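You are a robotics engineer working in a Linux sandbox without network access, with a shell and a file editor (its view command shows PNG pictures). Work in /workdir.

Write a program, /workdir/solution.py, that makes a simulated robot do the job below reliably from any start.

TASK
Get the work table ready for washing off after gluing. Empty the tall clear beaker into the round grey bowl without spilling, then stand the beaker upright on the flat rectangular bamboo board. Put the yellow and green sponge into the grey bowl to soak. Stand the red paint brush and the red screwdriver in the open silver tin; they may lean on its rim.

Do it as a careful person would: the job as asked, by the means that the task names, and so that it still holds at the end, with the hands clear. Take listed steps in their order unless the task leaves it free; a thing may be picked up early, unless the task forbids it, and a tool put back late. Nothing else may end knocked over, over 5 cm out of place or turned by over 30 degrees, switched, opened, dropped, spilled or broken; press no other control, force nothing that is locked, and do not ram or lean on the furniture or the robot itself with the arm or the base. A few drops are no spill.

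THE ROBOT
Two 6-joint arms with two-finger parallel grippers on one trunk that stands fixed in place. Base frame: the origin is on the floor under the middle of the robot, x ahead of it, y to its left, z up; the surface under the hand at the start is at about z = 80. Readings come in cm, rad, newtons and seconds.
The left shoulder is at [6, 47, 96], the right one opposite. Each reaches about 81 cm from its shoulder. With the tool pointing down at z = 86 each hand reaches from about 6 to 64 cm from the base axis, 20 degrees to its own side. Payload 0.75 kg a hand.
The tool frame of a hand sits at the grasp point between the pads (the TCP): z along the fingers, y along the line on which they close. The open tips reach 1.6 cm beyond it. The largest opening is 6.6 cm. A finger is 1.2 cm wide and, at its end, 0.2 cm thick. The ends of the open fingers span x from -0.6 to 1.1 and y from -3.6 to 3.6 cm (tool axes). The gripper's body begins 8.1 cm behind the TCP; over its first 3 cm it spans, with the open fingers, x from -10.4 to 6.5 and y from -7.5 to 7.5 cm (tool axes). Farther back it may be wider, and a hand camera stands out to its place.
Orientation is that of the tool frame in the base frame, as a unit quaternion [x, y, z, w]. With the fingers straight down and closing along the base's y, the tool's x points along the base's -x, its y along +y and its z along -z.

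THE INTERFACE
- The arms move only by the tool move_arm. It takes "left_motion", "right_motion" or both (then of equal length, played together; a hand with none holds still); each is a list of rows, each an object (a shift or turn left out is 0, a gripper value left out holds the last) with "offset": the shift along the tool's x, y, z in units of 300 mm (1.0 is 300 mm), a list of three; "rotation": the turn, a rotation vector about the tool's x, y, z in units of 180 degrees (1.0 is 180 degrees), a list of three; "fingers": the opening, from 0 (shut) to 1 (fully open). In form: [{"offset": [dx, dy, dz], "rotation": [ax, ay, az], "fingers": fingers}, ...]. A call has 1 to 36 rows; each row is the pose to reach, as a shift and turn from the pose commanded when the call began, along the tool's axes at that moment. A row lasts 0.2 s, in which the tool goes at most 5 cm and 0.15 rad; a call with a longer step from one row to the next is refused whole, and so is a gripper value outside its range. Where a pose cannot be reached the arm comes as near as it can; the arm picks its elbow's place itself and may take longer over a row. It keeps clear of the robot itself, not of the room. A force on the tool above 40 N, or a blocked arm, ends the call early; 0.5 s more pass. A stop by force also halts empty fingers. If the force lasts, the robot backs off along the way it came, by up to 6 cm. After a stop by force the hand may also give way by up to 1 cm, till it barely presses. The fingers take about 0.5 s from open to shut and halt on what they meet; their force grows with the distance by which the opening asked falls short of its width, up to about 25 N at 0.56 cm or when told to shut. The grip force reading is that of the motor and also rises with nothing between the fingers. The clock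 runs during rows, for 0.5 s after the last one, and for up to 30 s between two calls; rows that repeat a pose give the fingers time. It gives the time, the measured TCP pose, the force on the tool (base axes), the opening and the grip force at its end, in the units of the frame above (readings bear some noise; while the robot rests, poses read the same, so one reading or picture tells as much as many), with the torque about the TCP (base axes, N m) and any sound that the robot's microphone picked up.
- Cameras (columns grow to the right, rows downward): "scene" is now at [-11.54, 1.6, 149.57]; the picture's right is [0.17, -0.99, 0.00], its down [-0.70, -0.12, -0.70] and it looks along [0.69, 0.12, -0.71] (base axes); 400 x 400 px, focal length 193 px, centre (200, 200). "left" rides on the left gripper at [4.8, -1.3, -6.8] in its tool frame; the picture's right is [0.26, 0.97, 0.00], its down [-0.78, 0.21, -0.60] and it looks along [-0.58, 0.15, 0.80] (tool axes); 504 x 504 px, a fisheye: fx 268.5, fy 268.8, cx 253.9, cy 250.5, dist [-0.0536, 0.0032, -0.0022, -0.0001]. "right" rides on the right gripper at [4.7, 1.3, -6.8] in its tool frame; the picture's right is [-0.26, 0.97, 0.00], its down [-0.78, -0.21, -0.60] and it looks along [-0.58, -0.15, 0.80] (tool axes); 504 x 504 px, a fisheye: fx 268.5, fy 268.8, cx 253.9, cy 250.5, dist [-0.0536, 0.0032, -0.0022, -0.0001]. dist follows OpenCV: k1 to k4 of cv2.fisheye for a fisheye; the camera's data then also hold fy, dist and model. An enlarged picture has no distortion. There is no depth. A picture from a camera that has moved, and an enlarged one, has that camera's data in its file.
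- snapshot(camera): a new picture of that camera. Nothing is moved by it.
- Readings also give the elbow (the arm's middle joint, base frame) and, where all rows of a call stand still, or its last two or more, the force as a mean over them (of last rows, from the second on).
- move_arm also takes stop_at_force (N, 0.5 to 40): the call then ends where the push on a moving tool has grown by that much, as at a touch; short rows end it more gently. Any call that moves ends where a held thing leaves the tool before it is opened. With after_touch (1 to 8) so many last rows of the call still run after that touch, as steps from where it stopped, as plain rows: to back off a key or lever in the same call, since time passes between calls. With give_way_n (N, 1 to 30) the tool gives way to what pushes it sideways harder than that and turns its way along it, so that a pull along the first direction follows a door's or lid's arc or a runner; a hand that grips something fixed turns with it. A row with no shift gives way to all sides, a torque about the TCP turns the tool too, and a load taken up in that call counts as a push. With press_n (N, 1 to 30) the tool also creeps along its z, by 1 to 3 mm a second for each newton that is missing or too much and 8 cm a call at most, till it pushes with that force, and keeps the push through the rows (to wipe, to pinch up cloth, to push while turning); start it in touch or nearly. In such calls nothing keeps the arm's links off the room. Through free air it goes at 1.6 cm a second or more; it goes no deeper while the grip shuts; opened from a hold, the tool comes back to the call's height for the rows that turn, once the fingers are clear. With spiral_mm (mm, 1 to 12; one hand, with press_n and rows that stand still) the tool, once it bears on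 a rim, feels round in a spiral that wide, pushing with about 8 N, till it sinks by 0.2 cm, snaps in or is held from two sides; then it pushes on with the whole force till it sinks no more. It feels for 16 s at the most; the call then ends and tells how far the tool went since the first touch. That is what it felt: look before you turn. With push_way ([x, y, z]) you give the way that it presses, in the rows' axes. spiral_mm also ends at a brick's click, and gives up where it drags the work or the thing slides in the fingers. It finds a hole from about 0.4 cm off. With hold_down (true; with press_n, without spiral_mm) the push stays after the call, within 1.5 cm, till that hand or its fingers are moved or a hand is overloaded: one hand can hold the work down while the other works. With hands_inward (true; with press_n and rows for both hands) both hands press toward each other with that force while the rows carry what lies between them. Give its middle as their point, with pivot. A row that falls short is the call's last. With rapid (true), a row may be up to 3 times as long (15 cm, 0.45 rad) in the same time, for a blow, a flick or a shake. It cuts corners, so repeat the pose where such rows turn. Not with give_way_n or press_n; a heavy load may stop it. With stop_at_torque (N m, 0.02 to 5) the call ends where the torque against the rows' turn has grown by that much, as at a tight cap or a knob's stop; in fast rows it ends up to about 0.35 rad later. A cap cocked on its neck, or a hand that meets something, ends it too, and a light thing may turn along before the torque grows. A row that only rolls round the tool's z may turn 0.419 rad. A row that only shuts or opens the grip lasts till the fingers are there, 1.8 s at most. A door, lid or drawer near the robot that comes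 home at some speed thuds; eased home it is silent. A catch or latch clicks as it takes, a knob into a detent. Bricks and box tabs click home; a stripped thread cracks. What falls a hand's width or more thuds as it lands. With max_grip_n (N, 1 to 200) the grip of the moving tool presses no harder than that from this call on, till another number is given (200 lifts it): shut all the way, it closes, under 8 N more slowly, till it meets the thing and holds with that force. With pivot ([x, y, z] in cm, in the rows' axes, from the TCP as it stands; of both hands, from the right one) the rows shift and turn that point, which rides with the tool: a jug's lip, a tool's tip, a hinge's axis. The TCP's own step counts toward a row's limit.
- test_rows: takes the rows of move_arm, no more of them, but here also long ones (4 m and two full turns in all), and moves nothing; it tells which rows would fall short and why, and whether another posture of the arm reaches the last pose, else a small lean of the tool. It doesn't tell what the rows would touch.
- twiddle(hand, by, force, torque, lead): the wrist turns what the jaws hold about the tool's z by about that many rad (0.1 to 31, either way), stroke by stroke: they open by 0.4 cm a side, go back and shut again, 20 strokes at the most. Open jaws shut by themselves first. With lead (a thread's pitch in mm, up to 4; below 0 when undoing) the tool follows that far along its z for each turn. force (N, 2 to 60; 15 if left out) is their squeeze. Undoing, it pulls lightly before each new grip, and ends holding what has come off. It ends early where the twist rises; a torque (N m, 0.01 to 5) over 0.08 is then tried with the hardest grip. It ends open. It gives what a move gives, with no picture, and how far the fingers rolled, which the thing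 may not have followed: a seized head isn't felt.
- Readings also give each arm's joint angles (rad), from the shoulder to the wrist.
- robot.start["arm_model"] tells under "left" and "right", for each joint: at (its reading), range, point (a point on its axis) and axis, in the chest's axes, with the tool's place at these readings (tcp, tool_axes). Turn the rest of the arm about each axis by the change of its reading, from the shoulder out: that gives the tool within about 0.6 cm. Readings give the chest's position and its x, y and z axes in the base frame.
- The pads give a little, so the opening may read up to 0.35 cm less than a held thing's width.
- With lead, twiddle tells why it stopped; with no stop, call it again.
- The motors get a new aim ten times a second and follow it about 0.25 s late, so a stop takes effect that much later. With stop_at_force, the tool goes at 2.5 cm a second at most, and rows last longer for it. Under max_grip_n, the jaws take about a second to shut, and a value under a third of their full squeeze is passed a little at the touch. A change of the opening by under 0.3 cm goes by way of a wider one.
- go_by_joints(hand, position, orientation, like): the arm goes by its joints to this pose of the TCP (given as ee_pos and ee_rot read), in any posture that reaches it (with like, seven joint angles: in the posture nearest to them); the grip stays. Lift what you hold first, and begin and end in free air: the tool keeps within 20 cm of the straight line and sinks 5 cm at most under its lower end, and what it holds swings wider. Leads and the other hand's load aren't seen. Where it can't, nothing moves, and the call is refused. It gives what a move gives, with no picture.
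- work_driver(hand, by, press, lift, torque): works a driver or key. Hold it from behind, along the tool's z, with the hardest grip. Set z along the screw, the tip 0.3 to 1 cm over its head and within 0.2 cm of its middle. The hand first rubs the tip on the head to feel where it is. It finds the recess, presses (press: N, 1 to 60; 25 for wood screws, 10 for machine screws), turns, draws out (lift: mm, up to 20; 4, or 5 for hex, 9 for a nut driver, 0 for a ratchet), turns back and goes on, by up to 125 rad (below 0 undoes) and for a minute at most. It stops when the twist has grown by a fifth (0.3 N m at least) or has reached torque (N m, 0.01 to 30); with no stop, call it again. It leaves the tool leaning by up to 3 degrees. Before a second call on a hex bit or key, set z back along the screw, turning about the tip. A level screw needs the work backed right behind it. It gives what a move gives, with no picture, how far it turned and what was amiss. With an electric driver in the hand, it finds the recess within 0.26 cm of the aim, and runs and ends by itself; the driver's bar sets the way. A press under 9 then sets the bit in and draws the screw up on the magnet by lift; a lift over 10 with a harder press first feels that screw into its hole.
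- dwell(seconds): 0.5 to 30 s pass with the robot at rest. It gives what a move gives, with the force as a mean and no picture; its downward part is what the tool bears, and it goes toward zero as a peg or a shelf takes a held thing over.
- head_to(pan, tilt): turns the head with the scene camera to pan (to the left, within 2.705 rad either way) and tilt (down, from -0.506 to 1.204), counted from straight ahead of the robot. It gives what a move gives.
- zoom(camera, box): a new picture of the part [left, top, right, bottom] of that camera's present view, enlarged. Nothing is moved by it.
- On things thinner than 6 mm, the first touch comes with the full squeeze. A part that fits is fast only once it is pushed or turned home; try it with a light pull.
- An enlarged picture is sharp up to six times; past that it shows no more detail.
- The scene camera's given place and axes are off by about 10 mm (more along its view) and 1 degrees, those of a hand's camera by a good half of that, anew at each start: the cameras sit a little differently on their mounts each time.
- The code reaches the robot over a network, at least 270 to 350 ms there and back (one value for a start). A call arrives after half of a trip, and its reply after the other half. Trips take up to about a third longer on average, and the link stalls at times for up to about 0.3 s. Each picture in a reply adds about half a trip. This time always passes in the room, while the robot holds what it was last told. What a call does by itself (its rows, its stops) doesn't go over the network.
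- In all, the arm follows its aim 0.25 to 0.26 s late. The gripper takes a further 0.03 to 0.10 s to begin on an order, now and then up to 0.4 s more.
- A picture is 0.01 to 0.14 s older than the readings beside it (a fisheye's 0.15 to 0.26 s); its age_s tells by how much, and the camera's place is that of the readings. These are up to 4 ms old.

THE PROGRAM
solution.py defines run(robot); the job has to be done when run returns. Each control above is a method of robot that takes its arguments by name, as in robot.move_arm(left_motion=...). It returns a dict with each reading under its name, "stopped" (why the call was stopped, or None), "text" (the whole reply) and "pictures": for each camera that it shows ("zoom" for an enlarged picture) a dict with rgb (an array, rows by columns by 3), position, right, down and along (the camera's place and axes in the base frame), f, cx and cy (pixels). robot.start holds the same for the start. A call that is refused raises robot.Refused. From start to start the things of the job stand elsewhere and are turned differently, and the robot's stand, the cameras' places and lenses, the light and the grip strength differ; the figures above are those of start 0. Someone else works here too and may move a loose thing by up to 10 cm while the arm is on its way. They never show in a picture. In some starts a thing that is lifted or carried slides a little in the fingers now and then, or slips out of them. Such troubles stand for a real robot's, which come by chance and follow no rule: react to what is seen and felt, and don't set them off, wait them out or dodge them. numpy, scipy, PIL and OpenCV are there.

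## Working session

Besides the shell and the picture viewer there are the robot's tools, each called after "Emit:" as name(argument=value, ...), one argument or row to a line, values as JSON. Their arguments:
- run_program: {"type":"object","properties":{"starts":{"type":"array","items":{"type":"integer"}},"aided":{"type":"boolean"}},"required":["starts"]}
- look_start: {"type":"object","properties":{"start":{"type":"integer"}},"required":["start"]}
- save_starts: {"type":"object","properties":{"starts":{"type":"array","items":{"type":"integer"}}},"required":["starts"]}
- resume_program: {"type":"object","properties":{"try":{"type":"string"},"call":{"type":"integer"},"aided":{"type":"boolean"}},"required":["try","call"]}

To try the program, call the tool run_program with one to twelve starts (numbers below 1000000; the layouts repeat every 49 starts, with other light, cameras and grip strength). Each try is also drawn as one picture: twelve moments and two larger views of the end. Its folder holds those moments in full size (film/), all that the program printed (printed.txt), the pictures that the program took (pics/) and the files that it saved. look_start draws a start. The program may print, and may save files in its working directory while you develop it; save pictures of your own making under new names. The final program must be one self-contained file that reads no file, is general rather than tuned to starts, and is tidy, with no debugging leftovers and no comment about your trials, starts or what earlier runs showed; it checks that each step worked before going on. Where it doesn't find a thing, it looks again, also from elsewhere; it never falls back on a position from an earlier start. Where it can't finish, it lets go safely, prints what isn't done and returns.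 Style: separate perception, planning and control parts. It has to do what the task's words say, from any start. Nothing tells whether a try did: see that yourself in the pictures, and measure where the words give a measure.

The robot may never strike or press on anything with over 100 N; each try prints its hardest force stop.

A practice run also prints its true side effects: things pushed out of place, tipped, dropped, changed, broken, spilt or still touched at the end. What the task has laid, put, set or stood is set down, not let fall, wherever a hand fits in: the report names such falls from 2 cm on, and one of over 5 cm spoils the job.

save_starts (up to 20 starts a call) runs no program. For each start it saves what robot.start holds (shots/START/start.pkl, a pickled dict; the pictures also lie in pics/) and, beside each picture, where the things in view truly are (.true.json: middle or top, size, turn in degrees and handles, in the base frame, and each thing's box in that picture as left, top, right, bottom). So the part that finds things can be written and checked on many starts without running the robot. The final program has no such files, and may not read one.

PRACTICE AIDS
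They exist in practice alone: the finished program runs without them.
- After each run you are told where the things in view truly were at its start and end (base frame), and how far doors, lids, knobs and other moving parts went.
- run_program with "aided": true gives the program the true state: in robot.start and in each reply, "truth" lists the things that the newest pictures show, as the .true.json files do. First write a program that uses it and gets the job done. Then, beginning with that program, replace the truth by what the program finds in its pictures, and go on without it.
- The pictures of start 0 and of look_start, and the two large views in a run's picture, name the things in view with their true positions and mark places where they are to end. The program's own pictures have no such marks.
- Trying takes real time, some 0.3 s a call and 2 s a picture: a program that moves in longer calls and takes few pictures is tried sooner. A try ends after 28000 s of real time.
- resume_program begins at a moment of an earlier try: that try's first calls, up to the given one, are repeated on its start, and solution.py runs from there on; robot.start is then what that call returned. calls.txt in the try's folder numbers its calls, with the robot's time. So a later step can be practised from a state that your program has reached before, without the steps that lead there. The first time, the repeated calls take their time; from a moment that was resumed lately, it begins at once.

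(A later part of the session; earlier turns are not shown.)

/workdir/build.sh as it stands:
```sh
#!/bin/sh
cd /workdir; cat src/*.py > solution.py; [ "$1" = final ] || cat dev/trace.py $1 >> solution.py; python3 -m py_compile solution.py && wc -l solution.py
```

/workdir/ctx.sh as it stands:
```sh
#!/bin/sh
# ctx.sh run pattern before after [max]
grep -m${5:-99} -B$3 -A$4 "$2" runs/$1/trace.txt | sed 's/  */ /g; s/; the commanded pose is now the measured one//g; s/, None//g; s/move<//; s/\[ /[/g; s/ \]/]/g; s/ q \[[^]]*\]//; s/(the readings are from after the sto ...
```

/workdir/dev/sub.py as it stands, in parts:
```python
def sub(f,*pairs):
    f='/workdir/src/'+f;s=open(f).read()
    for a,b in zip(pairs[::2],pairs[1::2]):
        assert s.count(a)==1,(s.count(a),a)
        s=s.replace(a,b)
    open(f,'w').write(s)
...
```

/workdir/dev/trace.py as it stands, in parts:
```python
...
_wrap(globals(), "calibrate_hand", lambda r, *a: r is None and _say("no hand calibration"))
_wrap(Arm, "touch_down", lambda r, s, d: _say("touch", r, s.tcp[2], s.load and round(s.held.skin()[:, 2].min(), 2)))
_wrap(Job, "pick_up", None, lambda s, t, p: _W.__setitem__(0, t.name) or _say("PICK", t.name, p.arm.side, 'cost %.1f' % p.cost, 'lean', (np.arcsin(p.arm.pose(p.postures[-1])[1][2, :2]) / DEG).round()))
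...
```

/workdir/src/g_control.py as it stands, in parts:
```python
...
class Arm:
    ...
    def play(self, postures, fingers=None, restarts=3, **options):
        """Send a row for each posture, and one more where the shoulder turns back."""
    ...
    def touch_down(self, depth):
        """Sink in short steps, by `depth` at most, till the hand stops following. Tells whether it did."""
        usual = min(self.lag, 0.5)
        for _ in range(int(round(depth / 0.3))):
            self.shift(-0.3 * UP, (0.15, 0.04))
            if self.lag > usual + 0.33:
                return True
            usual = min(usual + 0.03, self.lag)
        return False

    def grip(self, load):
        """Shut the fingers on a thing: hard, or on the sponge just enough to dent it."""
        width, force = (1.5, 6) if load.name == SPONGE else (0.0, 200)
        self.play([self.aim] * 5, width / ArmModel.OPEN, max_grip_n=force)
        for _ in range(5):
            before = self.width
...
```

```bash
cd /workdir && cat src/f_plan.py
```

```text
# ======================================================================================
# Planning
# ======================================================================================

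@dataclass
class Plan:
    """Postures that lead from free air to where the hand acts."""
    arm: ArmModel
    postures: list
    cost: float
    load: Thing                     # in the hand's frame
    width: float                    # of the open fingers
    cant: np.ndarray = None         # the hand's turn while it works its fingers past the sponge's edges
    hauls: bool = False             # the thing is slid along the table instead of being gripped

    @property
    def goal(self):
        return self.arm.pose(self.postures[-1])

    def above(self, height):
        """The postures down to this height above the goal."""
        return [q for q in self.postures if self.arm.pose(q)[0][2] > self.goal[0][2] + height - 0.01]


SHUT = {BEAKER: 0.3, SPONGE: 4.0, BRUSH: 2.0, DRIVER: 2.1}
GAPE = {BEAKER: 4.0, SPONGE: 6.6, BRUSH: 4.4, DRIVER: 4.8}
HOVER = {BEAKER: 5.8, SPONGE: 4.2, BRUSH: 3.5, DRIVER: 3.8}
POUR = ((40, 18.5), (50, 15.5), (60, 13.0), (70, 11.0), (80, 10.3), (90, 10.3), (100, 10.8), (110, 12.0))
NUDGE = (-0.65, 0.4, 1.3)           # the hand's way across the sponge: coming down, touching it, level again


def cheapest(options, work_out, enough=6, seconds=8.0):
    """The cheapest plan that `work_out` makes of the options, each of which begins with its least cost."""
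    plans, deadline = [], time.process_time() + seconds
    for option in sorted(options, key=lambda option: option[0]):
        if len(plans) >= enough or any(plan.cost <= option[0] for plan in plans) or time.process_time() > deadline:
            break
        plan = work_out(*option[1:])
        if plan:
            plans.append(replace(plan, cost=plan.cost + option[0]))
    return min(plans, key=lambda plan: plan.cost, default=None)


def stepped(arm, start, end, shift, turn):
    """Postures from one to the next, so close that the tool moves and turns by no more than given."""
    poses = [arm.pose(q) for q in np.linspace(start, end, 7)]
    count = 6 * max(max(np.linalg.norm(a[0] - b[0]) / shift, np.linalg.norm(vector_of(a[1].T @ b[1])) / turn)
                    for a, b in zip(poses, poses[1:]))
    return list(np.linspace(start, end, max(int(np.ceil(count - 0.05)), 1) + 1)[1:])


def rim_grips(beaker):
    """Ways to pinch the beaker's rim, as cost, TCP, tool axes and load."""
    for yaw, side, lean in product(np.arange(0, 360, 15) * DEG, (-1, 1), (0, 10, -10, 20, -20, 30, -30)):
        axes = rot_z(yaw) @ rot_y(np.pi - lean * DEG)
        tcp = at_height(beaker.middle + side * 4.2 * axes[:, 1], beaker.top - 2.5)
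        yield abs(lean) / 8, tcp, axes, beaker.in_hand(tcp, axes)


def flat_grips(thing):
    """Ways to grip a lying thing across its length, as cost, TCP, tool axes and load."""
    if thing.name == SPONGE:
        spots, turns, depth = (0, 1.3, -1.3, 2.2, -2.2), (0, 180), thing.top - 2.5
    else:
        spots, turns, depth = (-4.8,), (0, 10, -10), TABLE + 0.1
    tips = np.array(list(product((-0.6, 1.1), np.array([-0.5, 0.5]) * GAPE[thing.name], [ArmModel.TIP])))
    for spot, turn, lean, cant in product(spots, turns, range(-42, 43, 6), (0, 6, -6, 12, -12)):
        square = rot_z(np.pi * (turn != 180)) @ rot_y(np.pi - lean * DEG)
        askew = wrap(turn * DEG, np.pi)
        axes = rot_z(thing.yaw + askew) @ rot_x(cant * DEG) @ square
        point = thing.place([spot, 0, 0])
        tcp = at_height(point - axes @ [0.25, 0, 0.8], depth - (tips @ axes[2]).min())
        held = (rot_z(thing.yaw) @ square).T @ thing.axes
        load = Thing(thing.name, axes.T @ (point - tcp) * [1, 0, 1] - held[:, 0] * spot, held)
        yield abs(lean) / 10 + abs(cant) / 3 + abs(askew) * 5 + abs(spot - spots[0]) * 0.4, tcp, axes, load


class Planner:
    """Finds grips, and ways to move them, that keep clear of what stands on the table."""

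    def __init__(self, scene, arms):
        self.scene = scene
        self.arms = arms

    def clearance(self, arm, postures, width, load=None, spare=None, low=True):
        """The least gap to anything. Fingers and load may touch `spare` and, if `low`, the table."""
        balls = [arm.balls(q, width) for q in postures]
        middles, radii = np.array([middle for middle, _ in balls]), balls[0][1]
        working = np.arange(len(radii)) < len(ArmModel.FINGERS)
        if load is not None:
            skin = np.array([load.in_room(*arm.pose(q)).skin() for q in postures])
            middles = np.concatenate([middles, skin], axis=1)
            radii = np.append(radii, np.zeros(skin.shape[1]))
            working = np.append(working, np.ones(skin.shape[1], bool))
        gaps = np.where(working & low, np.inf, middles[..., 2] - self.scene.floor(middles))
        for name, thing in self.scene.things.items():
            if load is None or name != load.name:
                gaps = np.minimum(gaps, np.where(working & (name == spare), np.inf, thing.distance(middles)))
        return float((gaps - radii).min())

    @staticmethod
    def column(arm, tcp, axes, straight, rise, slant=(0, 0, 0)):
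        """Postures from `rise` above a pose down to it, the last `straight` cm in a line; or None."""
        heights = [*np.arange(rise, straight + 0.5, -2.0), *np.linspace(straight, 0, int(straight / 1.3) + 2)]
        span = max(arm.span(tcp, axes), arm.span(tcp + slant + straight * UP, axes))
        postures = []
        for height in heights[::-1]:
            point = tcp + height * UP + np.multiply(slant, min(height / straight, 1))
            postures.insert(0, arm.joints(arm.drawn_in(point, axes, span), axes))
            if postures[0] is None or span > arm.REACH:
                return None
        return postures

    def rated(self, arm, postures, load, gap, least=0.3):
        """A plan that costs the more the tighter it fits and the nearer the joints are to their stops."""
        if gap < least:
            return None
        strain = ramp(np.abs(postures).max(0)[[3, 5]], np.array([0.8, 2.85]), np.array([1.5, 3.0])).sum()
        stretch = max(arm.span(*arm.pose(min(postures, key=lambda q: q[2]))) - arm.EASY, 0) ** 2 / 2
        return Plan(arm, postures, 4 * ramp(gap, 2.2, 0) ** 2 + strain + stretch, load, GAPE[load.name])

    def route(self, arm, start, end, width, load):
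        """Postures that join two in free air, going no higher than it takes to pass everything."""
        def raised(q, height):
            tcp, axes = arm.pose(q)
            return arm.joints(arm.drawn_in(tcp + height * UP, axes, arm.span(tcp, axes)), axes) if height else q

        wanted = min(4.0 if load else 3.0, self.clearance(arm, [start, end], width, load, low=False) - 0.3)
        tried = []
        for first, last in sorted(product((0, 4, 8, 12, 18), repeat=2), key=sum):
            corners = [start, raised(start, first), raised(end, last), end]
            if all(q is not None for q in corners):
                way = [q for a, b in zip(corners, corners[1:]) for q in stepped(arm, a, b, 2.0, 0.15)]
                tried.append((self.clearance(arm, way, width, load, low=False), corners[1:]))
                if tried[-1][0] >= wanted:
                    break
        gap, corners = max(tried, key=lambda way: way[0])
        if gap < min(wanted, 1.0):
            raise Trouble("there is no free way for the arm")
        return corners

    def fetch(self, thing, use):
        """A plan to grip a thing for `use` or, where that is awkward, first to slide or carry it nearer."""
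        ways = [(0, self.pick, use), (8, self.pick, lambda arm, load: self.onto_table(arm, load, use))]
        if thing.name == SPONGE:
            ways.append((3.5, self.haul, use))
        return cheapest(ways, lambda way, purpose: way(thing, purpose), seconds=40)

    def pick(self, thing, use, enough=40):
        """The best grip, by either hand, for which `use(arm, load)` finds a plan too."""
        def work_out(arm, tcp, axes, load):
            postures = self.column(arm, tcp, axes, HOVER[thing.name], 11.0)
            if postures is None:
                return None
            gap = min(self.clearance(arm, postures, GAPE[thing.name], spare=thing.name),
                      self.clearance(arm, postures[:-2], SHUT[thing.name], load) + 1.0)
            plan = self.rated(arm, postures, load, gap)
            if plan and thing.name == SPONGE:
                plan = self.with_cant(plan, gap)
            key = (arm.side, *load.middle.round(1), *load.axes[:, 0 if load.model.period else 2].round(2))
            if plan and key not in sequels:
                sequels[key] = use(arm, load)
            if not plan or not sequels[key]:
                return None
            roll = abs(postures[0][5] - sequels[key].postures[0][5])
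            return replace(plan, cost=plan.cost + sequels[key].cost + 0.1 * roll)

        sequels = {}
        grips = rim_grips(thing) if thing.name == BEAKER else flat_grips(thing)
        return cheapest([(cost, arm, *grip) for (cost, *grip), arm in product(grips, self.arms)], work_out, enough)

    def with_cant(self, plan, gap):
        """A plan to grip the sponge, completed by the better side to cant the hand to; or None."""
        arm, (tcp, axes) = plan.arm, plan.goal
        across, own = unit(at_height(axes[:, 1], 0)), np.arcsin(axes[2, 1])

        def work_out(angle):
            cant, side = np.cross(across, UP) * (angle - own), np.sign(angle) * across
            postures = [arm.joints(*arm.shifted(tcp, axes, NUDGE[stage] * side + rise * UP, share * cant))
                        for stage, rise, share in ((0, HOVER[SPONGE], 1), (0, 2.5, 1), (1, 2.5, 1), (2, 0, 0))]
            if any(q is None for q in postures):
                return None
            room = self.clearance(arm, postures, ArmModel.OPEN, spare=SPONGE) + 0.3
            entry = self.rated(arm, plan.postures + postures, plan.load, min(gap, room))
            return entry and replace(plan, cost=entry.cost, cant=cant)

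        return cheapest([((17 - abs(angle)) / 4, angle * DEG + own / 3) for angle in (17, -17, 12, -12)
                         if angle * own > -0.1], work_out)

    def haul(self, thing, use):
        """Press two fingertips on a thing near its far edge, and slide it to where it can be gripped for `use`."""
        def stroke(arm, way, length, pitch):
            spot = thing.middle - way / max(*np.abs(way @ thing.axes) / (thing.half - 1.0), 0.35)
            tcp, axes = self.hang(arm, ArmModel.TIP * UP, at_height(spot, thing.top - 0.6), pitch, 0)
            down = self.column(arm, tcp, axes, 3.0, 9.0)
            end = arm.joints(*arm.shifted(tcp, axes, length * way, (0, 0, 0)))
            if down is None or end is None:
                return None
            return self.rated(arm, down + [end], thing, self.clearance(arm, down + [end], 2.0, spare=thing.name))

        def work_out(arm, way, length):
            there = thing.nudged(length * way)
            if self.scene.floor(there.skin()).max() > TABLE or not self.scene.clear_of_others(there):
                return None
            plan = cheapest([(pitch / 100, arm, way, length, pitch * DEG) for pitch in range(10, 61, 10)], stroke)
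            sequel = plan and Planner(self.scene.supposing(there), self.arms).pick(there, use, 10)
            return sequel and replace(plan, cost=plan.cost + sequel.cost, width=2.0, hauls=True)

        return cheapest([((length - 5) / 12 + abs(turn) / 30, arm,
                          heading(bearing(arm.shoulder - thing.middle) + turn * DEG), length)
                         for arm, turn, length in product(self.arms, (0, 25, -25, 50, -50), (5, 8, 12))], work_out)

    def pour(self, arm, load):
        """Tip the beaker toward the robot with its lip, opposite the fingers, low over the bowl."""
        side = np.sign(load.middle[1])
        lip = load.place(UP * load.half) + [0, side * load.half[0], 0]
        bowl = self.scene.things[BOWL].middle
        aim = bowl + 1.6 * heading(bearing(bowl - arm.shoulder))

        def work_out(extra):
            postures = []
            for pitch, height in POUR:
                tcp, axes = self.hang(arm, lip, at_height(aim, TABLE + height + extra), pitch * DEG, -side * np.pi / 2)
                nearest = arm.drawn_in(tcp, axes)
                postures.append(arm.joints(nearest, axes))
                if postures[-1] is None or np.linalg.norm(nearest - tcp) > np.interp(pitch, (50, 60, 70), (30, 6, 3.5)):
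                    return None
            return self.rated(arm, postures, load, self.clearance(arm, postures, SHUT[BEAKER], load, low=False), 1.0)

        return cheapest([(extra / 2, extra) for extra in (0, 1, 2, 3.5)], work_out)

    @staticmethod
    def hang(arm, point, place, pitch, roll):
        """The pose in the arm's plane that brings a point of the hand's frame to a place."""
        tcp = place
        for _ in range(4):
            tcp = place - arm.in_plane(tcp, pitch, roll) @ point
        return tcp, arm.in_plane(tcp, pitch, roll)

    def set_down(self, arm, load, poses, spare=None):
        """The best way to bring a load down to one of these poses, each given with its cost."""
        def work_out(pose):
            axes = pose.axes @ load.axes.T
            postures = self.column(arm, pose.middle - axes @ load.middle, axes, 5.0, 11.0)
            if postures is None:
                return None
            gap = min(self.clearance(arm, postures, GAPE[load.name], spare=spare or load.name),
                      self.clearance(arm, postures, SHUT[load.name], load, spare) + 0.8)
            return self.rated(arm, postures, load, gap)

        return cheapest(poses, work_out, 12)

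    def onto_board(self, arm, load):
        board = self.scene.things[BOARD]
        poses = []
        for x, y, roll in product((0, 2.5, -2.5, 4.5, -4.5), (0, 1.8, -1.8), np.arange(-150, 151, 15) * DEG):
            spot = board.place([x, y, 0])
            held = load.in_room(spot, arm.in_plane(spot, 0, roll - np.sign(load.middle[1]) * np.pi / 2))
            poses.append((abs(x) / 6 + abs(y) / 2 + abs(roll) / 4, Thing.lying(BEAKER, spot, held.yaw, on=board.top)))
        return self.set_down(arm, load, poses, BOARD)

    def pour_and_stand(self, arm, load):
        pour = self.pour(arm, load)
        stand = pour and self.onto_board(arm, load)
        return stand and replace(pour, cost=pour.cost + stand.cost)

    def into_bowl(self, arm, load):
        bowl = self.scene.things[BOWL].middle
        held = load.in_room(bowl, arm.in_plane(bowl))
        poses = []
        for turn, slope in product(np.arange(-180, 180, 15) * DEG, np.array([0, 8, -8, 16, -16]) * DEG):
            flat = self.laid_flat(held, bowl, held.yaw + turn)
            pose = flat.nudged(turn=heading(flat.yaw + np.pi / 2) * slope)
            poses.append((abs(slope) * 5 + abs(turn) / 20, pose.nudged(UP * (TABLE + 0.6 - pose.skin()[:, 2].min()))))
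        return self.set_down(arm, load, poses)

    @staticmethod
    def laid_flat(thing, place, yaw):
        """A thing laid on the table with the face up that is uppermost now."""
        roll = np.round(np.arctan2(thing.axes[2, 1], thing.axes[2, 2]) / (np.pi / 2)) * np.pi / 2
        return Thing.lying(thing.name, place, yaw, roll)

    def into_tin(self, arm, load):
        """Bring a tool's working end in through the middle of the tin and down to one side.

        The first tool is to lean away from the hand; the second goes where the first one's foot is.
        """
        tin = self.scene.things[TIN].middle
        tip, length = load.place([load.half[0], 0, 0]), load.axes[:, 0]
        tools = self.scene.contents(TIN)
        alone = Planner(self.scene.without(tools), self.arms)
        side, radius = (tools[0].yaw, 2.1) if tools else (bearing(arm.shoulder - tin), 1.2)

        def work_out(foot, lean, skew):
            pitch = np.pi / 2 - lean - np.arcsin(length[2])
            tcp, axes = self.hang(arm, tip, at_height(tin + foot, TABLE + 0.7), pitch, skew - bearing(length))
            postures = self.column(arm, tcp, axes, 9.0, 11.5, -0.7 * foot)
            if postures is None:
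                return None
            gap = min(alone.clearance(arm, postures[-1:], GAPE[load.name], spare=load.name),
                      alone.clearance(arm, postures, SHUT[load.name], load))
            plan = self.rated(arm, postures, load, gap + 0.9, 1.1)
            return plan and replace(plan, cost=plan.cost + sum(self.crowding(plan, tool) for tool in tools))

        return cheapest([(abs(turn) / 45 + abs(lean - 10) / 12 + abs(skew) / 25,
                          radius * heading(side + turn * DEG), lean * DEG, skew * DEG)
                         for turn, lean, skew in product(range(-150, 181, 30), (10, 3, -6), (0, 9, -9))], work_out, 60)

    @staticmethod
    def crowding(plan, tool):
        """The cost of the hand's coming near a tool that stands in the tin."""
        middles, radii = plan.arm.balls(plan.postures[-1], plan.width)
        return 4 * max(1.0 - (tool.distance(middles) - radii).min(), 0) ** 2

    def lookout(self, arm, point, facing):
        """A posture, well clear of everything, whose hand camera looks at a point from near a bearing."""
        def work_out(way, elevation, roll):
            axes = rot_z(way) @ rot_y(-np.pi / 2 - elevation) @ rot_z(roll) @ rot_y(8 * DEG)
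            q = arm.joints(point + 36 * rot_z(way) @ rot_y(-elevation)[:, 0], axes)
            if q is None or q[0] < 0.1 or arm.chain(q)[1][0] > 52 or abs(q[4]) < 0.4:
                return None
            return self.clearance(arm, [q], ArmModel.OPEN, low=False) > 6 and Plan(arm, [q], abs(q[5]) / 20, None, 0)

        ways, rolls = np.arange(0, 360, 10) * DEG, np.arange(0, 360, 45) * DEG
        return cheapest([(abs(abs(wrap(way - facing)) - 0.7) + abs(elevation - 0.7), way, elevation, roll)
                         for way, elevation, roll in product(ways, (0.7, 0.9), rolls)], work_out, 10)

    def onto_table(self, arm, load, use=None):
        """Lay a load on a bare patch of the table; with `use`, so that it can then be gripped for that."""
        poses = []
        for spot, turn in product(self.scene.bare_spots(), np.arange(-180, 180, 30) * DEG):
            held = load.in_room(spot, arm.in_plane(spot))
            pose = self.laid_flat(held, spot, held.yaw + turn)
            hand = pose.middle - pose.axes @ load.axes.T @ load.middle
            far = max(np.linalg.norm((hand - other.shoulder)[:2]) for other in (self.arms if use else [arm]))
            poses.append((max(far - 50, 0) / 5 + abs(turn) / 10, pose))

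        def work_out(pose):
            plan = self.scene.has_room_for(pose) and self.set_down(arm, load, [(0, pose)])
            if plan and use:
                sequel = Planner(self.scene.supposing(pose), self.arms).pick(pose, use, 10)
                return sequel and replace(plan, cost=plan.cost + sequel.cost)
            return plan

        return cheapest(poses, work_out, 3)
```

```bash
cd /workdir && for r in 028_start252 028_start255; do grep -h "^PICK\|^touch\|STOP" runs/$r/trace.txt | cut -c1-200; W=220 ./ctx.sh $r 'STOP.*force' 4 1 1; done; echo; grep -h -B2 -A2 "^touch True .* None" runs/028*/trace.txt | grep -v "^--" | sed 's/  */ /g' | cut -c1-170 | head -90
```

```text
PICK beaker left cost 0.0 lean [-0.  0.]
touch True 90.72 81.1
PICK sponge left cost 0.7 lean [-0. -0.]
touch False 83.25 80.94
PICK paint brush right cost 0.0 lean [-0.  0.]
touch True 81.48 None
touch False 93.92 80.33
PICK screwdriver right cost 0.2 lean [-0.  0.]
touch True 81.54 None
  m r 280.4 grip<pick_up<take [ 42.9 -25.3  81.1] err [-0.08 -0.28  0.45] F [-3. -2. -2.] w 3.26 0.1 sp 43.0 STOP stopped in row 1 (right hand): the force on the tool passed   
PICK screwdriver right cost 0.2 lean [ 0. -0.]
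touch True 81.54 None
touch False 92.13 80.16
 m r 276.6 shift<touch_down [42.9 -25.3 81.7] err [0.07 -0.13 -0.15] F [1. 2. 9.] w 4.85 0.2 sp 43.2 
 m r 277.9 shift<touch_down [42.9 -25.3 81.4] err [0.1 -0.12 0.14] F [3. 3. 14.] w 4.9 0.9 sp 43.1 
 m r 279.2 shift<touch_down [42.9 -25.3 81.1] err [0.12 -0.11 0.44] F [3. 2. 17.] w 4.94 1.6 sp 43.1 
touch True 81.54 None
 m r 280.4 grip<pick_up<take [42.9 -25.3 81.1] err [-0.08 -0.28 0.45] F [-3. -2. -2.] w 3.26 0.1 sp 43.0 STOP stopped in row 1 (right hand): the force on the tool passed 
TROUBLE the right arm stopped in row 1 (right hand): the force on the tool passed its limit at 40 N 
PICK beaker left cost 0.0 lean [-0.  0.]
touch True 90.89 81.3
PICK sponge left cost 2.3 lean [-12.  -0.]
touch False 83.09 80.57
PICK paint brush right cost 0.0 lean [-0. -0.]
touch True 81.59 None
PICK paint brush right cost 0.0 lean [-0. -0.]
touch True 81.56 None
touch False 93.65 80.35
PICK screwdriver right cost 1.0 lean [-6.  0.]
touch True 81.58 None
  m r 284.5 grip<pick_up<take [ 46.2 -21.4  81.2] err [-0.17 -0.09  0.35] F [-6. -4. -2.] w 2.11 26.7 sp 48.1 STOP stopped in row 1 (right hand): the force on the tool passed   
PICK screwdriver right cost 0.8 lean [-6. -0.]
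touch True 81.58 None
touch False 92.24 80.32
 m r 280.7 shift<touch_down [46.2 -21.4 81.8] err [-0.1 -0.08 -0.22] F [0. 2. 8.] w 4.77 0.0 sp 48.1 
 m r 282.0 shift<touch_down [46.2 -21.4 81.5] err [-0.06 -0.07 0.08] F [2. 2. 12.] w 4.81 2.1 sp 48.1 
 m r 283.3 shift<touch_down [46.2 -21.4 81.2] err [-0.03 -0.05 0.37] F [2. -0. 16.] w 4.85 3.3 sp 48.1 
touch True 81.58 None
 m r 284.5 grip<pick_up<take [46.2 -21.4 81.2] err [-0.17 -0.09 0.35] F [-6. -4. -2.] w 2.11 26.7 sp 48.1 STOP stopped in row 1 (right hand): the force on the tool passed 
TROUBLE the right arm stopped in row 1 (right hand): the force on the tool passed its limit at 40 N 

 m r 161.9 move<shift<touch_down [37.6 -8.3 81.4] err [-0.26 0.13 0.17] F [ 1. 3. 12.] w 4.44 0.9 sp 50.2 
 m r 163.1 move<shift<touch_down [37.6 -8.3 81.1] err [-0.25 0.15 0.47] F [ 0. 2. 17.] w 4.44 1.1 sp 50.2 
touch True 81.57 None
 m r 165.1 grip<pick_up<take [37.6 -8.3 81.1] err [-0. -0.33 0.44] F [ -5. -10. 14.] w 2.16 32.8 sp 50.1 
 m r 166.4 grip<pick_up<take [37.6 -8.3 81.1] err [-0. -0.32 0.44] F [ -6. -11. 15.] w 2.16 32.9 sp 50.1 
 m r 239.2 move<shift<touch_down [ 44.6 -22.9 81.4] err [ 0.05 -0.06 0.18] F [ 5. 3. 14.] w 4.76 0.1 sp 45.8 
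 m r 240.4 move<shift<touch_down [ 44.6 -22.9 81.1] err [ 0.08 -0.09 0.47] F [-1. -2. 17.] w 4.72 0.1 sp 45.8 
touch True 81.57 None
 m r 242.5 grip<pick_up<take [ 44.6 -22.9 81.1] err [ 0.34 -0.03 0.45] F [ 2. -0. 15.] w 2.08 32.9 sp 45.8 
 m r 243.7 grip<pick_up<take [ 44.6 -22.9 81.1] err [ 0.34 -0.03 0.45] F [ 2. 0. 14.] w 2.08 33.3 sp 45.8 
 m r 196.5 move<shift<touch_down [ 43.8 -15. 81.5] err [-0.22 0.16 0.11] F [ 5. 3. 11.] w 4.42 0.4 sp 48.1 
 m r 197.7 move<shift<touch_down [ 43.8 -15. 81.2] err [-0.2 0.16 0.4 ] F [ 4. 2. 15.] w 4.47 1.7 sp 48.1 
touch True 81.55 None
 m r 198.9 grip<pick_up<take [ 43.8 -15. 81.2] err [-0.65 0.45 0.37] F [-1. -1. 1.] w 2.07 20.4 sp 48.0 STOP stopped in row 1 (right hand): the force on the tool passed 
TROUBLE the right arm stopped in row 1 (right hand): the force on the tool passed its limit at 40 N (the readings are from after the stop); the commanded pose is now the 
 m r 231.9 move<shift<touch_down [ 43. -14.5 81.5] err [-0.19 0.21 0.1 ] F [ 8. 7. 13.] w 4.44 1.0 sp 47.7 
 m r 233.1 move<shift<touch_down [ 43. -14.5 81.2] err [-0.2 0.21 0.41] F [-4. -4. 14.] w 4.44 0.8 sp 47.7 
touch True 81.56 None
 m r 235.1 grip<pick_up<take [ 43. -14.5 81.2] err [-0.61 0.48 0.37] F [-8. -4. 13.] w 2.0 21.5 sp 47.7 
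 m r 236.3 grip<pick_up<take [ 43. -14.5 81.2] err [-0.6 0.48 0.37] F [-8. -4. 14.] w 2.0 20.9 sp 47.7 
 m r 312.6 move<shift<touch_down [ 54. -19.4 82. ] err [-0.15 -0.23 -0.14] F [-9. -5. 5.] w 4.82 0.1 sp 55.0 
 m r 313.9 move<shift<touch_down [ 54. -19.4 81.7] err [-0.12 -0.22 0.16] F [-5. -3. 9.] w 4.86 1.3 sp 55.0 
touch True 81.82 None
 m r 315.9 grip<pick_up<take [ 54. -19.4 81.7] err [-0.13 -0.21 0.09] F [-4. -2. 9.] w 2.11 20.6 sp 55.0 
 m r 317.2 grip<pick_up<take [ 54. -19.4 81.7] err [-0.13 -0.21 0.09] F [-3. -3. 10.] w 2.11 20.1 sp 55.0 
 m r 166.8 move<shift<touch_down [ 33.7 -13.8 81.7] err [-0.11 0.04 -0.09] F [ 3. 2. 10.] w 4.4 0.0 sp 43.6 
 m r 168.0 move<shift<touch_down [ 33.7 -13.8 81.4] err [-0.07 0.04 0.19] F [ 2. 1. 16.] w 4.33 0.1 sp 43.6 
touch True 81.59 None
 m r 170.0 grip<pick_up<take [ 33.7 -13.8 81.4] err [0.12 0.09 0.18] F [ 4. 2. 10.] w 2.02 32.7 sp 43.6 
 m r 171.2 grip<pick_up<take [ 33.7 -13.8 81.4] err [0.12 0.09 0.18] F [ 2. 3. 11.] w 2.02 33.2 sp 43.6 
 m r 241.8 move<shift<touch_down [ 50.4 -23.8 81.4] err [ 0.1 -0.1 0.22] F [ 4. 2. 11.] w 4.77 0.2 sp 50.4 
 m r 243.0 move<shift<touch_down [ 50.4 -23.8 81.1] err [ 0.11 -0.1 0.51] F [-1. -0. 16.] w 4.77 0.1 sp 50.4 
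touch True 81.61 None
 m r 245.0 grip<pick_up<take [ 50.4 -23.8 81.1] err [ 0.52 -0.55 0.47] F [ 5. -0. 13.] w 2.11 33.1 sp 50.5 
 m r 246.2 grip<pick_up<take [ 50.4 -23.8 81.1] err [ 0.52 -0.55 0.47] F [ 5. -1. 13.] w 2.11 32.9 sp 50.4 
 m r 166.9 move<shift<touch_down [ 35.1 -15.2 81.7] err [-0.17 0.03 0.04] F [-1. -0. 10.] w 4.4 1.0 sp 43.5 
 m r 168.1 move<shift<touch_down [ 35.1 -15.2 81.4] err [-0.16 0.05 0.33] F [ 2. 2. 16.] w 4.4 1.1 sp 43.4 
touch True 81.73 None
 m r 170.2 grip<pick_up<take [ 35.1 -15.2 81.4] err [ 0.12 -0.22 0.31] F [ 0. -3. 15.] w 2.16 32.9 sp 43.3 
 m r 171.4 grip<pick_up<take [ 35.1 -15.2 81.4] err [ 0.12 -0.22 0.31] F [ 0. -2. 15.] w 2.16 32.7 sp 43.3 
 m r 249.0 move<shift<touch_down [ 44.3 -27.7 81.7] err [-0.01 -0.25 -0.04] F [1. 0. 9.] w 4.76 0.0 sp 43.1 
 m r 250.3 move<shift<touch_down [ 44.3 -27.7 81.4] err [ 0.02 -0.25 0.24] F [ 3. 2. 17.] w 4.72 0.0 sp 43.1 
touch True 81.64 None
 m r 252.4 grip<pick_up<take [ 44.3 -27.7 81.4] err [ 0.47 -0.83 0.22] F [ 2. -4. 13.] w 2.08 33.1 sp 43.1 
 m r 253.6 grip<pick_up<take [ 44.3 -27.7 81.4] err [ 0.47 -0.83 0.22] F [ 2. -4. 14.] w 2.08 33.3 sp 43.2 
 m r 198.4 move<shift<touch_down [42.5 -7.8 81.4] err [-0.21 0.12 0.09] F [-2. -2. 9.] w 4.42 0.8 sp 53.8 
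 m r 199.8 move<shift<touch_down [42.5 -7.8 81.1] err [-0.2 0.13 0.38] F [ 4. 5. 15.] w 4.45 0.8 sp 53.8 
touch True 81.48 None
 m r 201.9 grip<pick_up<take [42.5 -7.8 81.1] err [ 0.16 -0.38 0.35] F [-0. -3. 13.] w 2.14 20.0 sp 53.8 
 m r 203.2 grip<pick_up<take [42.5 -7.8 81.1] err [ 0.16 -0.38 0.35] F [-1. -4. 13.] w 2.14 20.7 sp 53.8 
 m r 277.9 move<shift<touch_down [ 42.9 -25.3 81.4] err [ 0.1 -0.12 0.14] F [ 3. 3. 14.] w 4.9 0.9 sp 43.1 
 m r 279.2 move<shift<touch_down [ 42.9 -25.3 81.1] err [ 0.12 -0.11 0.44] F [ 3. 2. 17.] w 4.94 1.6 sp 43.1 
touch True 81.54 None
 m r 280.4 grip<pick_up<take [ 42.9 -25.3 81.1] err [-0.08 -0.28 0.45] F [-3. -2. -2.] w 3.26 0.1 sp 43.0 STOP stopped in row 1 (right hand): the force on the tool passed
TROUBLE the right arm stopped in row 1 (right hand): the force on the tool passed its limit at 40 N (the readings are from after the stop); the commanded pose is now the 
 m r 313.1 move<shift<touch_down [ 42.7 -25.8 81.4] err [-0.19 0.15 0.15] F [ 2. 1. 14.] w 4.82 0.9 sp 42.6 
 m r 314.5 move<shift<touch_down [ 42.7 -25.8 81.1] err [-0.16 0.16 0.44] F [ 0. 1. 19.] w 4.86 1.8 sp 42.6 
touch True 81.54 None
 m r 316.9 grip<pick_up<take [ 42.7 -25.8 81.1] err [-0.4 -0.1 0.43] F [-8. -6. 19.] w 2.16 20.2 sp 42.5 
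 m r 318.4 grip<pick_up<take [ 42.7 -25.8 81.1] err [-0.4 -0.1 0.43] F [-7. -7. 18.] w 2.16 19.7 sp 42.5 
 m r 177.4 move<shift<touch_down [49.7 -8. 81.3] err [ 0.06 -0.14 0.24] F [-8. -6. 10.] w 4.39 0.2 sp 54.9 
 m r 178.6 move<shift<touch_down [49.7 -8. 81. ] err [ 0.09 -0.14 0.54] F [ 4. 1. 14.] w 4.42 0.3 sp 54.9 
touch True 81.53 None
 m r 180.7 grip<pick_up<take [49.7 -8. 81. ] err [0.07 0.05 0.53] F [-11. -8. 9.] w 2.16 28.5 sp 54.9 
 m r 181.9 grip<pick_up<take [49.7 -8. 81. ] err [0.07 0.05 0.53] F [-10. -9. 10.] w 2.16 28.6 sp 54.9 
 m r 254.4 move<shift<touch_down [ 49.1 -19.8 81.4] err [ 0.05 -0.19 0.18] F [ 6. 3. 14.] w 4.81 0.9 sp 51.3 
 m r 255.7 move<shift<touch_down [ 49.1 -19.8 81.1] err [ 0.07 -0.18 0.48] F [ 4. 3. 17.] w 4.84 2.6 sp 51.3 
touch True 81.58 None
 m r 257.8 grip<pick_up<take [ 49.1 -19.8 81.1] err [ 0.17 -0.53 0.43] F [-5. -4. 14.] w 2.13 27.9 sp 51.1 
 m r 259.0 grip<pick_up<take [ 49.1 -19.8 81.1] err [ 0.18 -0.52 0.43] F [-6. -4. 14.] w 2.11 28.0 sp 51.1 
 m r 194.5 move<shift<touch_down [ 41.9 -13.3 81.7] err [-0.33 0.03 0.02] F [-3. -4. 8.] w 4.39 0.0 sp 49.4 
 m r 195.9 move<shift<touch_down [ 41.9 -13.3 81.4] err [-0.32 0.04 0.31] F [-8. -8. 12.] w 4.39 0.1 sp 49.4 
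touch True 81.71 None
 m r 198.0 grip<pick_up<take [ 41.9 -13.3 81.4] err [ 0.2 -0.23 0.3 ] F [ -9. -11. 9.] w 1.98 32.8 sp 49.5 
 m r 199.3 grip<pick_up<take [ 41.9 -13.3 81.4] err [ 0.2 -0.23 0.3 ] F [ -7. -11. 10.] w 1.98 33.0 sp 49.5 
 m r 275.2 move<shift<touch_down [ 43. -35.6 81.7] err [-0.06 -0.02 -0.04] F [ 6. 1. 11.] w 4.75 0.0 sp 39.1 
 m r 276.4 move<shift<touch_down [ 43. -35.6 81.4] err [-0.04 -0.02 0.23] F [ 2. 1. 19.] w 4.75 0.1 sp 39.1 
touch True 81.63 None
 m r 278.5 grip<pick_up<take [ 43. -35.6 81.4] err [ 0.3 -0.55 0.23] F [ 3. -2. 14.] w 2.11 32.7 sp 39.1 
 m r 279.8 grip<pick_up<take [ 43. -35.6 81.4] err [ 0.3 -0.55 0.23] F [ 3. -2. 15.] w 2.11 33.3 sp 39.1 
 m r 169.3 move<shift<touch_down [ 37.8 -18. 81.4] err [-0.12 0.04 0.19] F [ 4. 3. 14.] w 4.37 0.1 sp 43.3 
 m r 170.6 move<shift<touch_down [ 37.8 -18. 81.1] err [-0.1 0.04 0.49] F [ 2. 1. 19.] w 4.35 0.1 sp 43.3 
touch True 81.59 None
 m r 172.7 grip<pick_up<take [ 37.8 -18. 81.1] err [ 0.49 -0.27 0.45] F [ 5. -3. 13.] w 2.09 26.6 sp 43.3 
 m r 173.9 grip<pick_up<take [ 37.8 -18. 81.1] err [ 0.49 -0.27 0.45] F [ 3. -2. 14.] w 2.09 27.2 sp 43.3 
 m r 206.4 move<shift<touch_down [ 38.1 -17.3 81.4] err [-0.19 0.12 0.18] F [ 0. 2. 13.] w 4.39 0.0 sp 44.1 
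 m r 207.7 move<shift<touch_down [ 38.1 -17.3 81.1] err [-0.17 0.11 0.46] F [ 0. -2. 19.] w 4.33 0.1 sp 44.0 
touch True 81.56 None
 m r 209.7 grip<pick_up<take [ 38.1 -17.3 81.1] err [ 0.54 -0.29 0.46] F [ 8. 0. 19.] w 2.11 27.4 sp 44.0 
 m r 211.0 grip<pick_up<take [ 38.1 -17.3 81.1] err [ 0.54 -0.29 0.46] F [ 8. 0. 17.] w 2.11 27.1 sp 44.0 
```

```bash
cd /workdir/dev && cat sub.py && python3 - <<'EOF'
from sub import *
sub('g_control.py', '''            if self.lag > usual + 0.33:
                return True
            usual = min(usual + 0.03, self.lag)
        return False
''', '''            if self.lag > usual + 0.33:
                self.ease_off()
                return
            usual = min(usual + 0.03, self.lag)

    def ease_off(self):
        """Stop pressing: ask for the posture that the arm has, with no lead against friction."""
        self.aim, self.way = self.q, np.zeros(6)
        self.play([self.aim] * 2)
''', '''till the hand stops following. Tells whether it did."""''', '''till the hand stops following."""''')
EOF
cd /workdir && sed -i 's|^_wrap(Arm, "touch_down", lambda r, s, d: _say("touch", r,|_wrap(Arm, "touch_down", lambda r, s, d: _say("touch", not s.way.any(),|' dev/trace.py && grep -n "touch_down" src/* dev/trace.py && ./build.sh
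```

```text
def sub(f,*pairs):
    f='/workdir/src/'+f;s=open(f).read()
    for a,b in zip(pairs[::2],pairs[1::2]):
        assert s.count(a)==1,(s.count(a),a)
        s=s.replace(a,b)
    open(f,'w').write(s)
def between(f,a,b,new):
    f='/workdir/src/'+f;s=open(f).read();assert s.count(a)==1,(s.count(a),a)
    i=s.index(a);j=s.index(b,i+1) if b else len(s);open(f,'w').write(s[:i]+new+s[j:])
src/g_control.py:132:    def touch_down(self, depth):
src/h_job.py:173:            arm.touch_down(2.4)
src/h_job.py:221:        arm.touch_down(short + press)
dev/trace.py:55:_wrap(Arm, "touch_down", lambda r, s, d: _say("touch", not s.way.any(), s.tcp[2], s.load and round(s.held.skin()[:, 2].min(), 2)))
1794 solution.py
```

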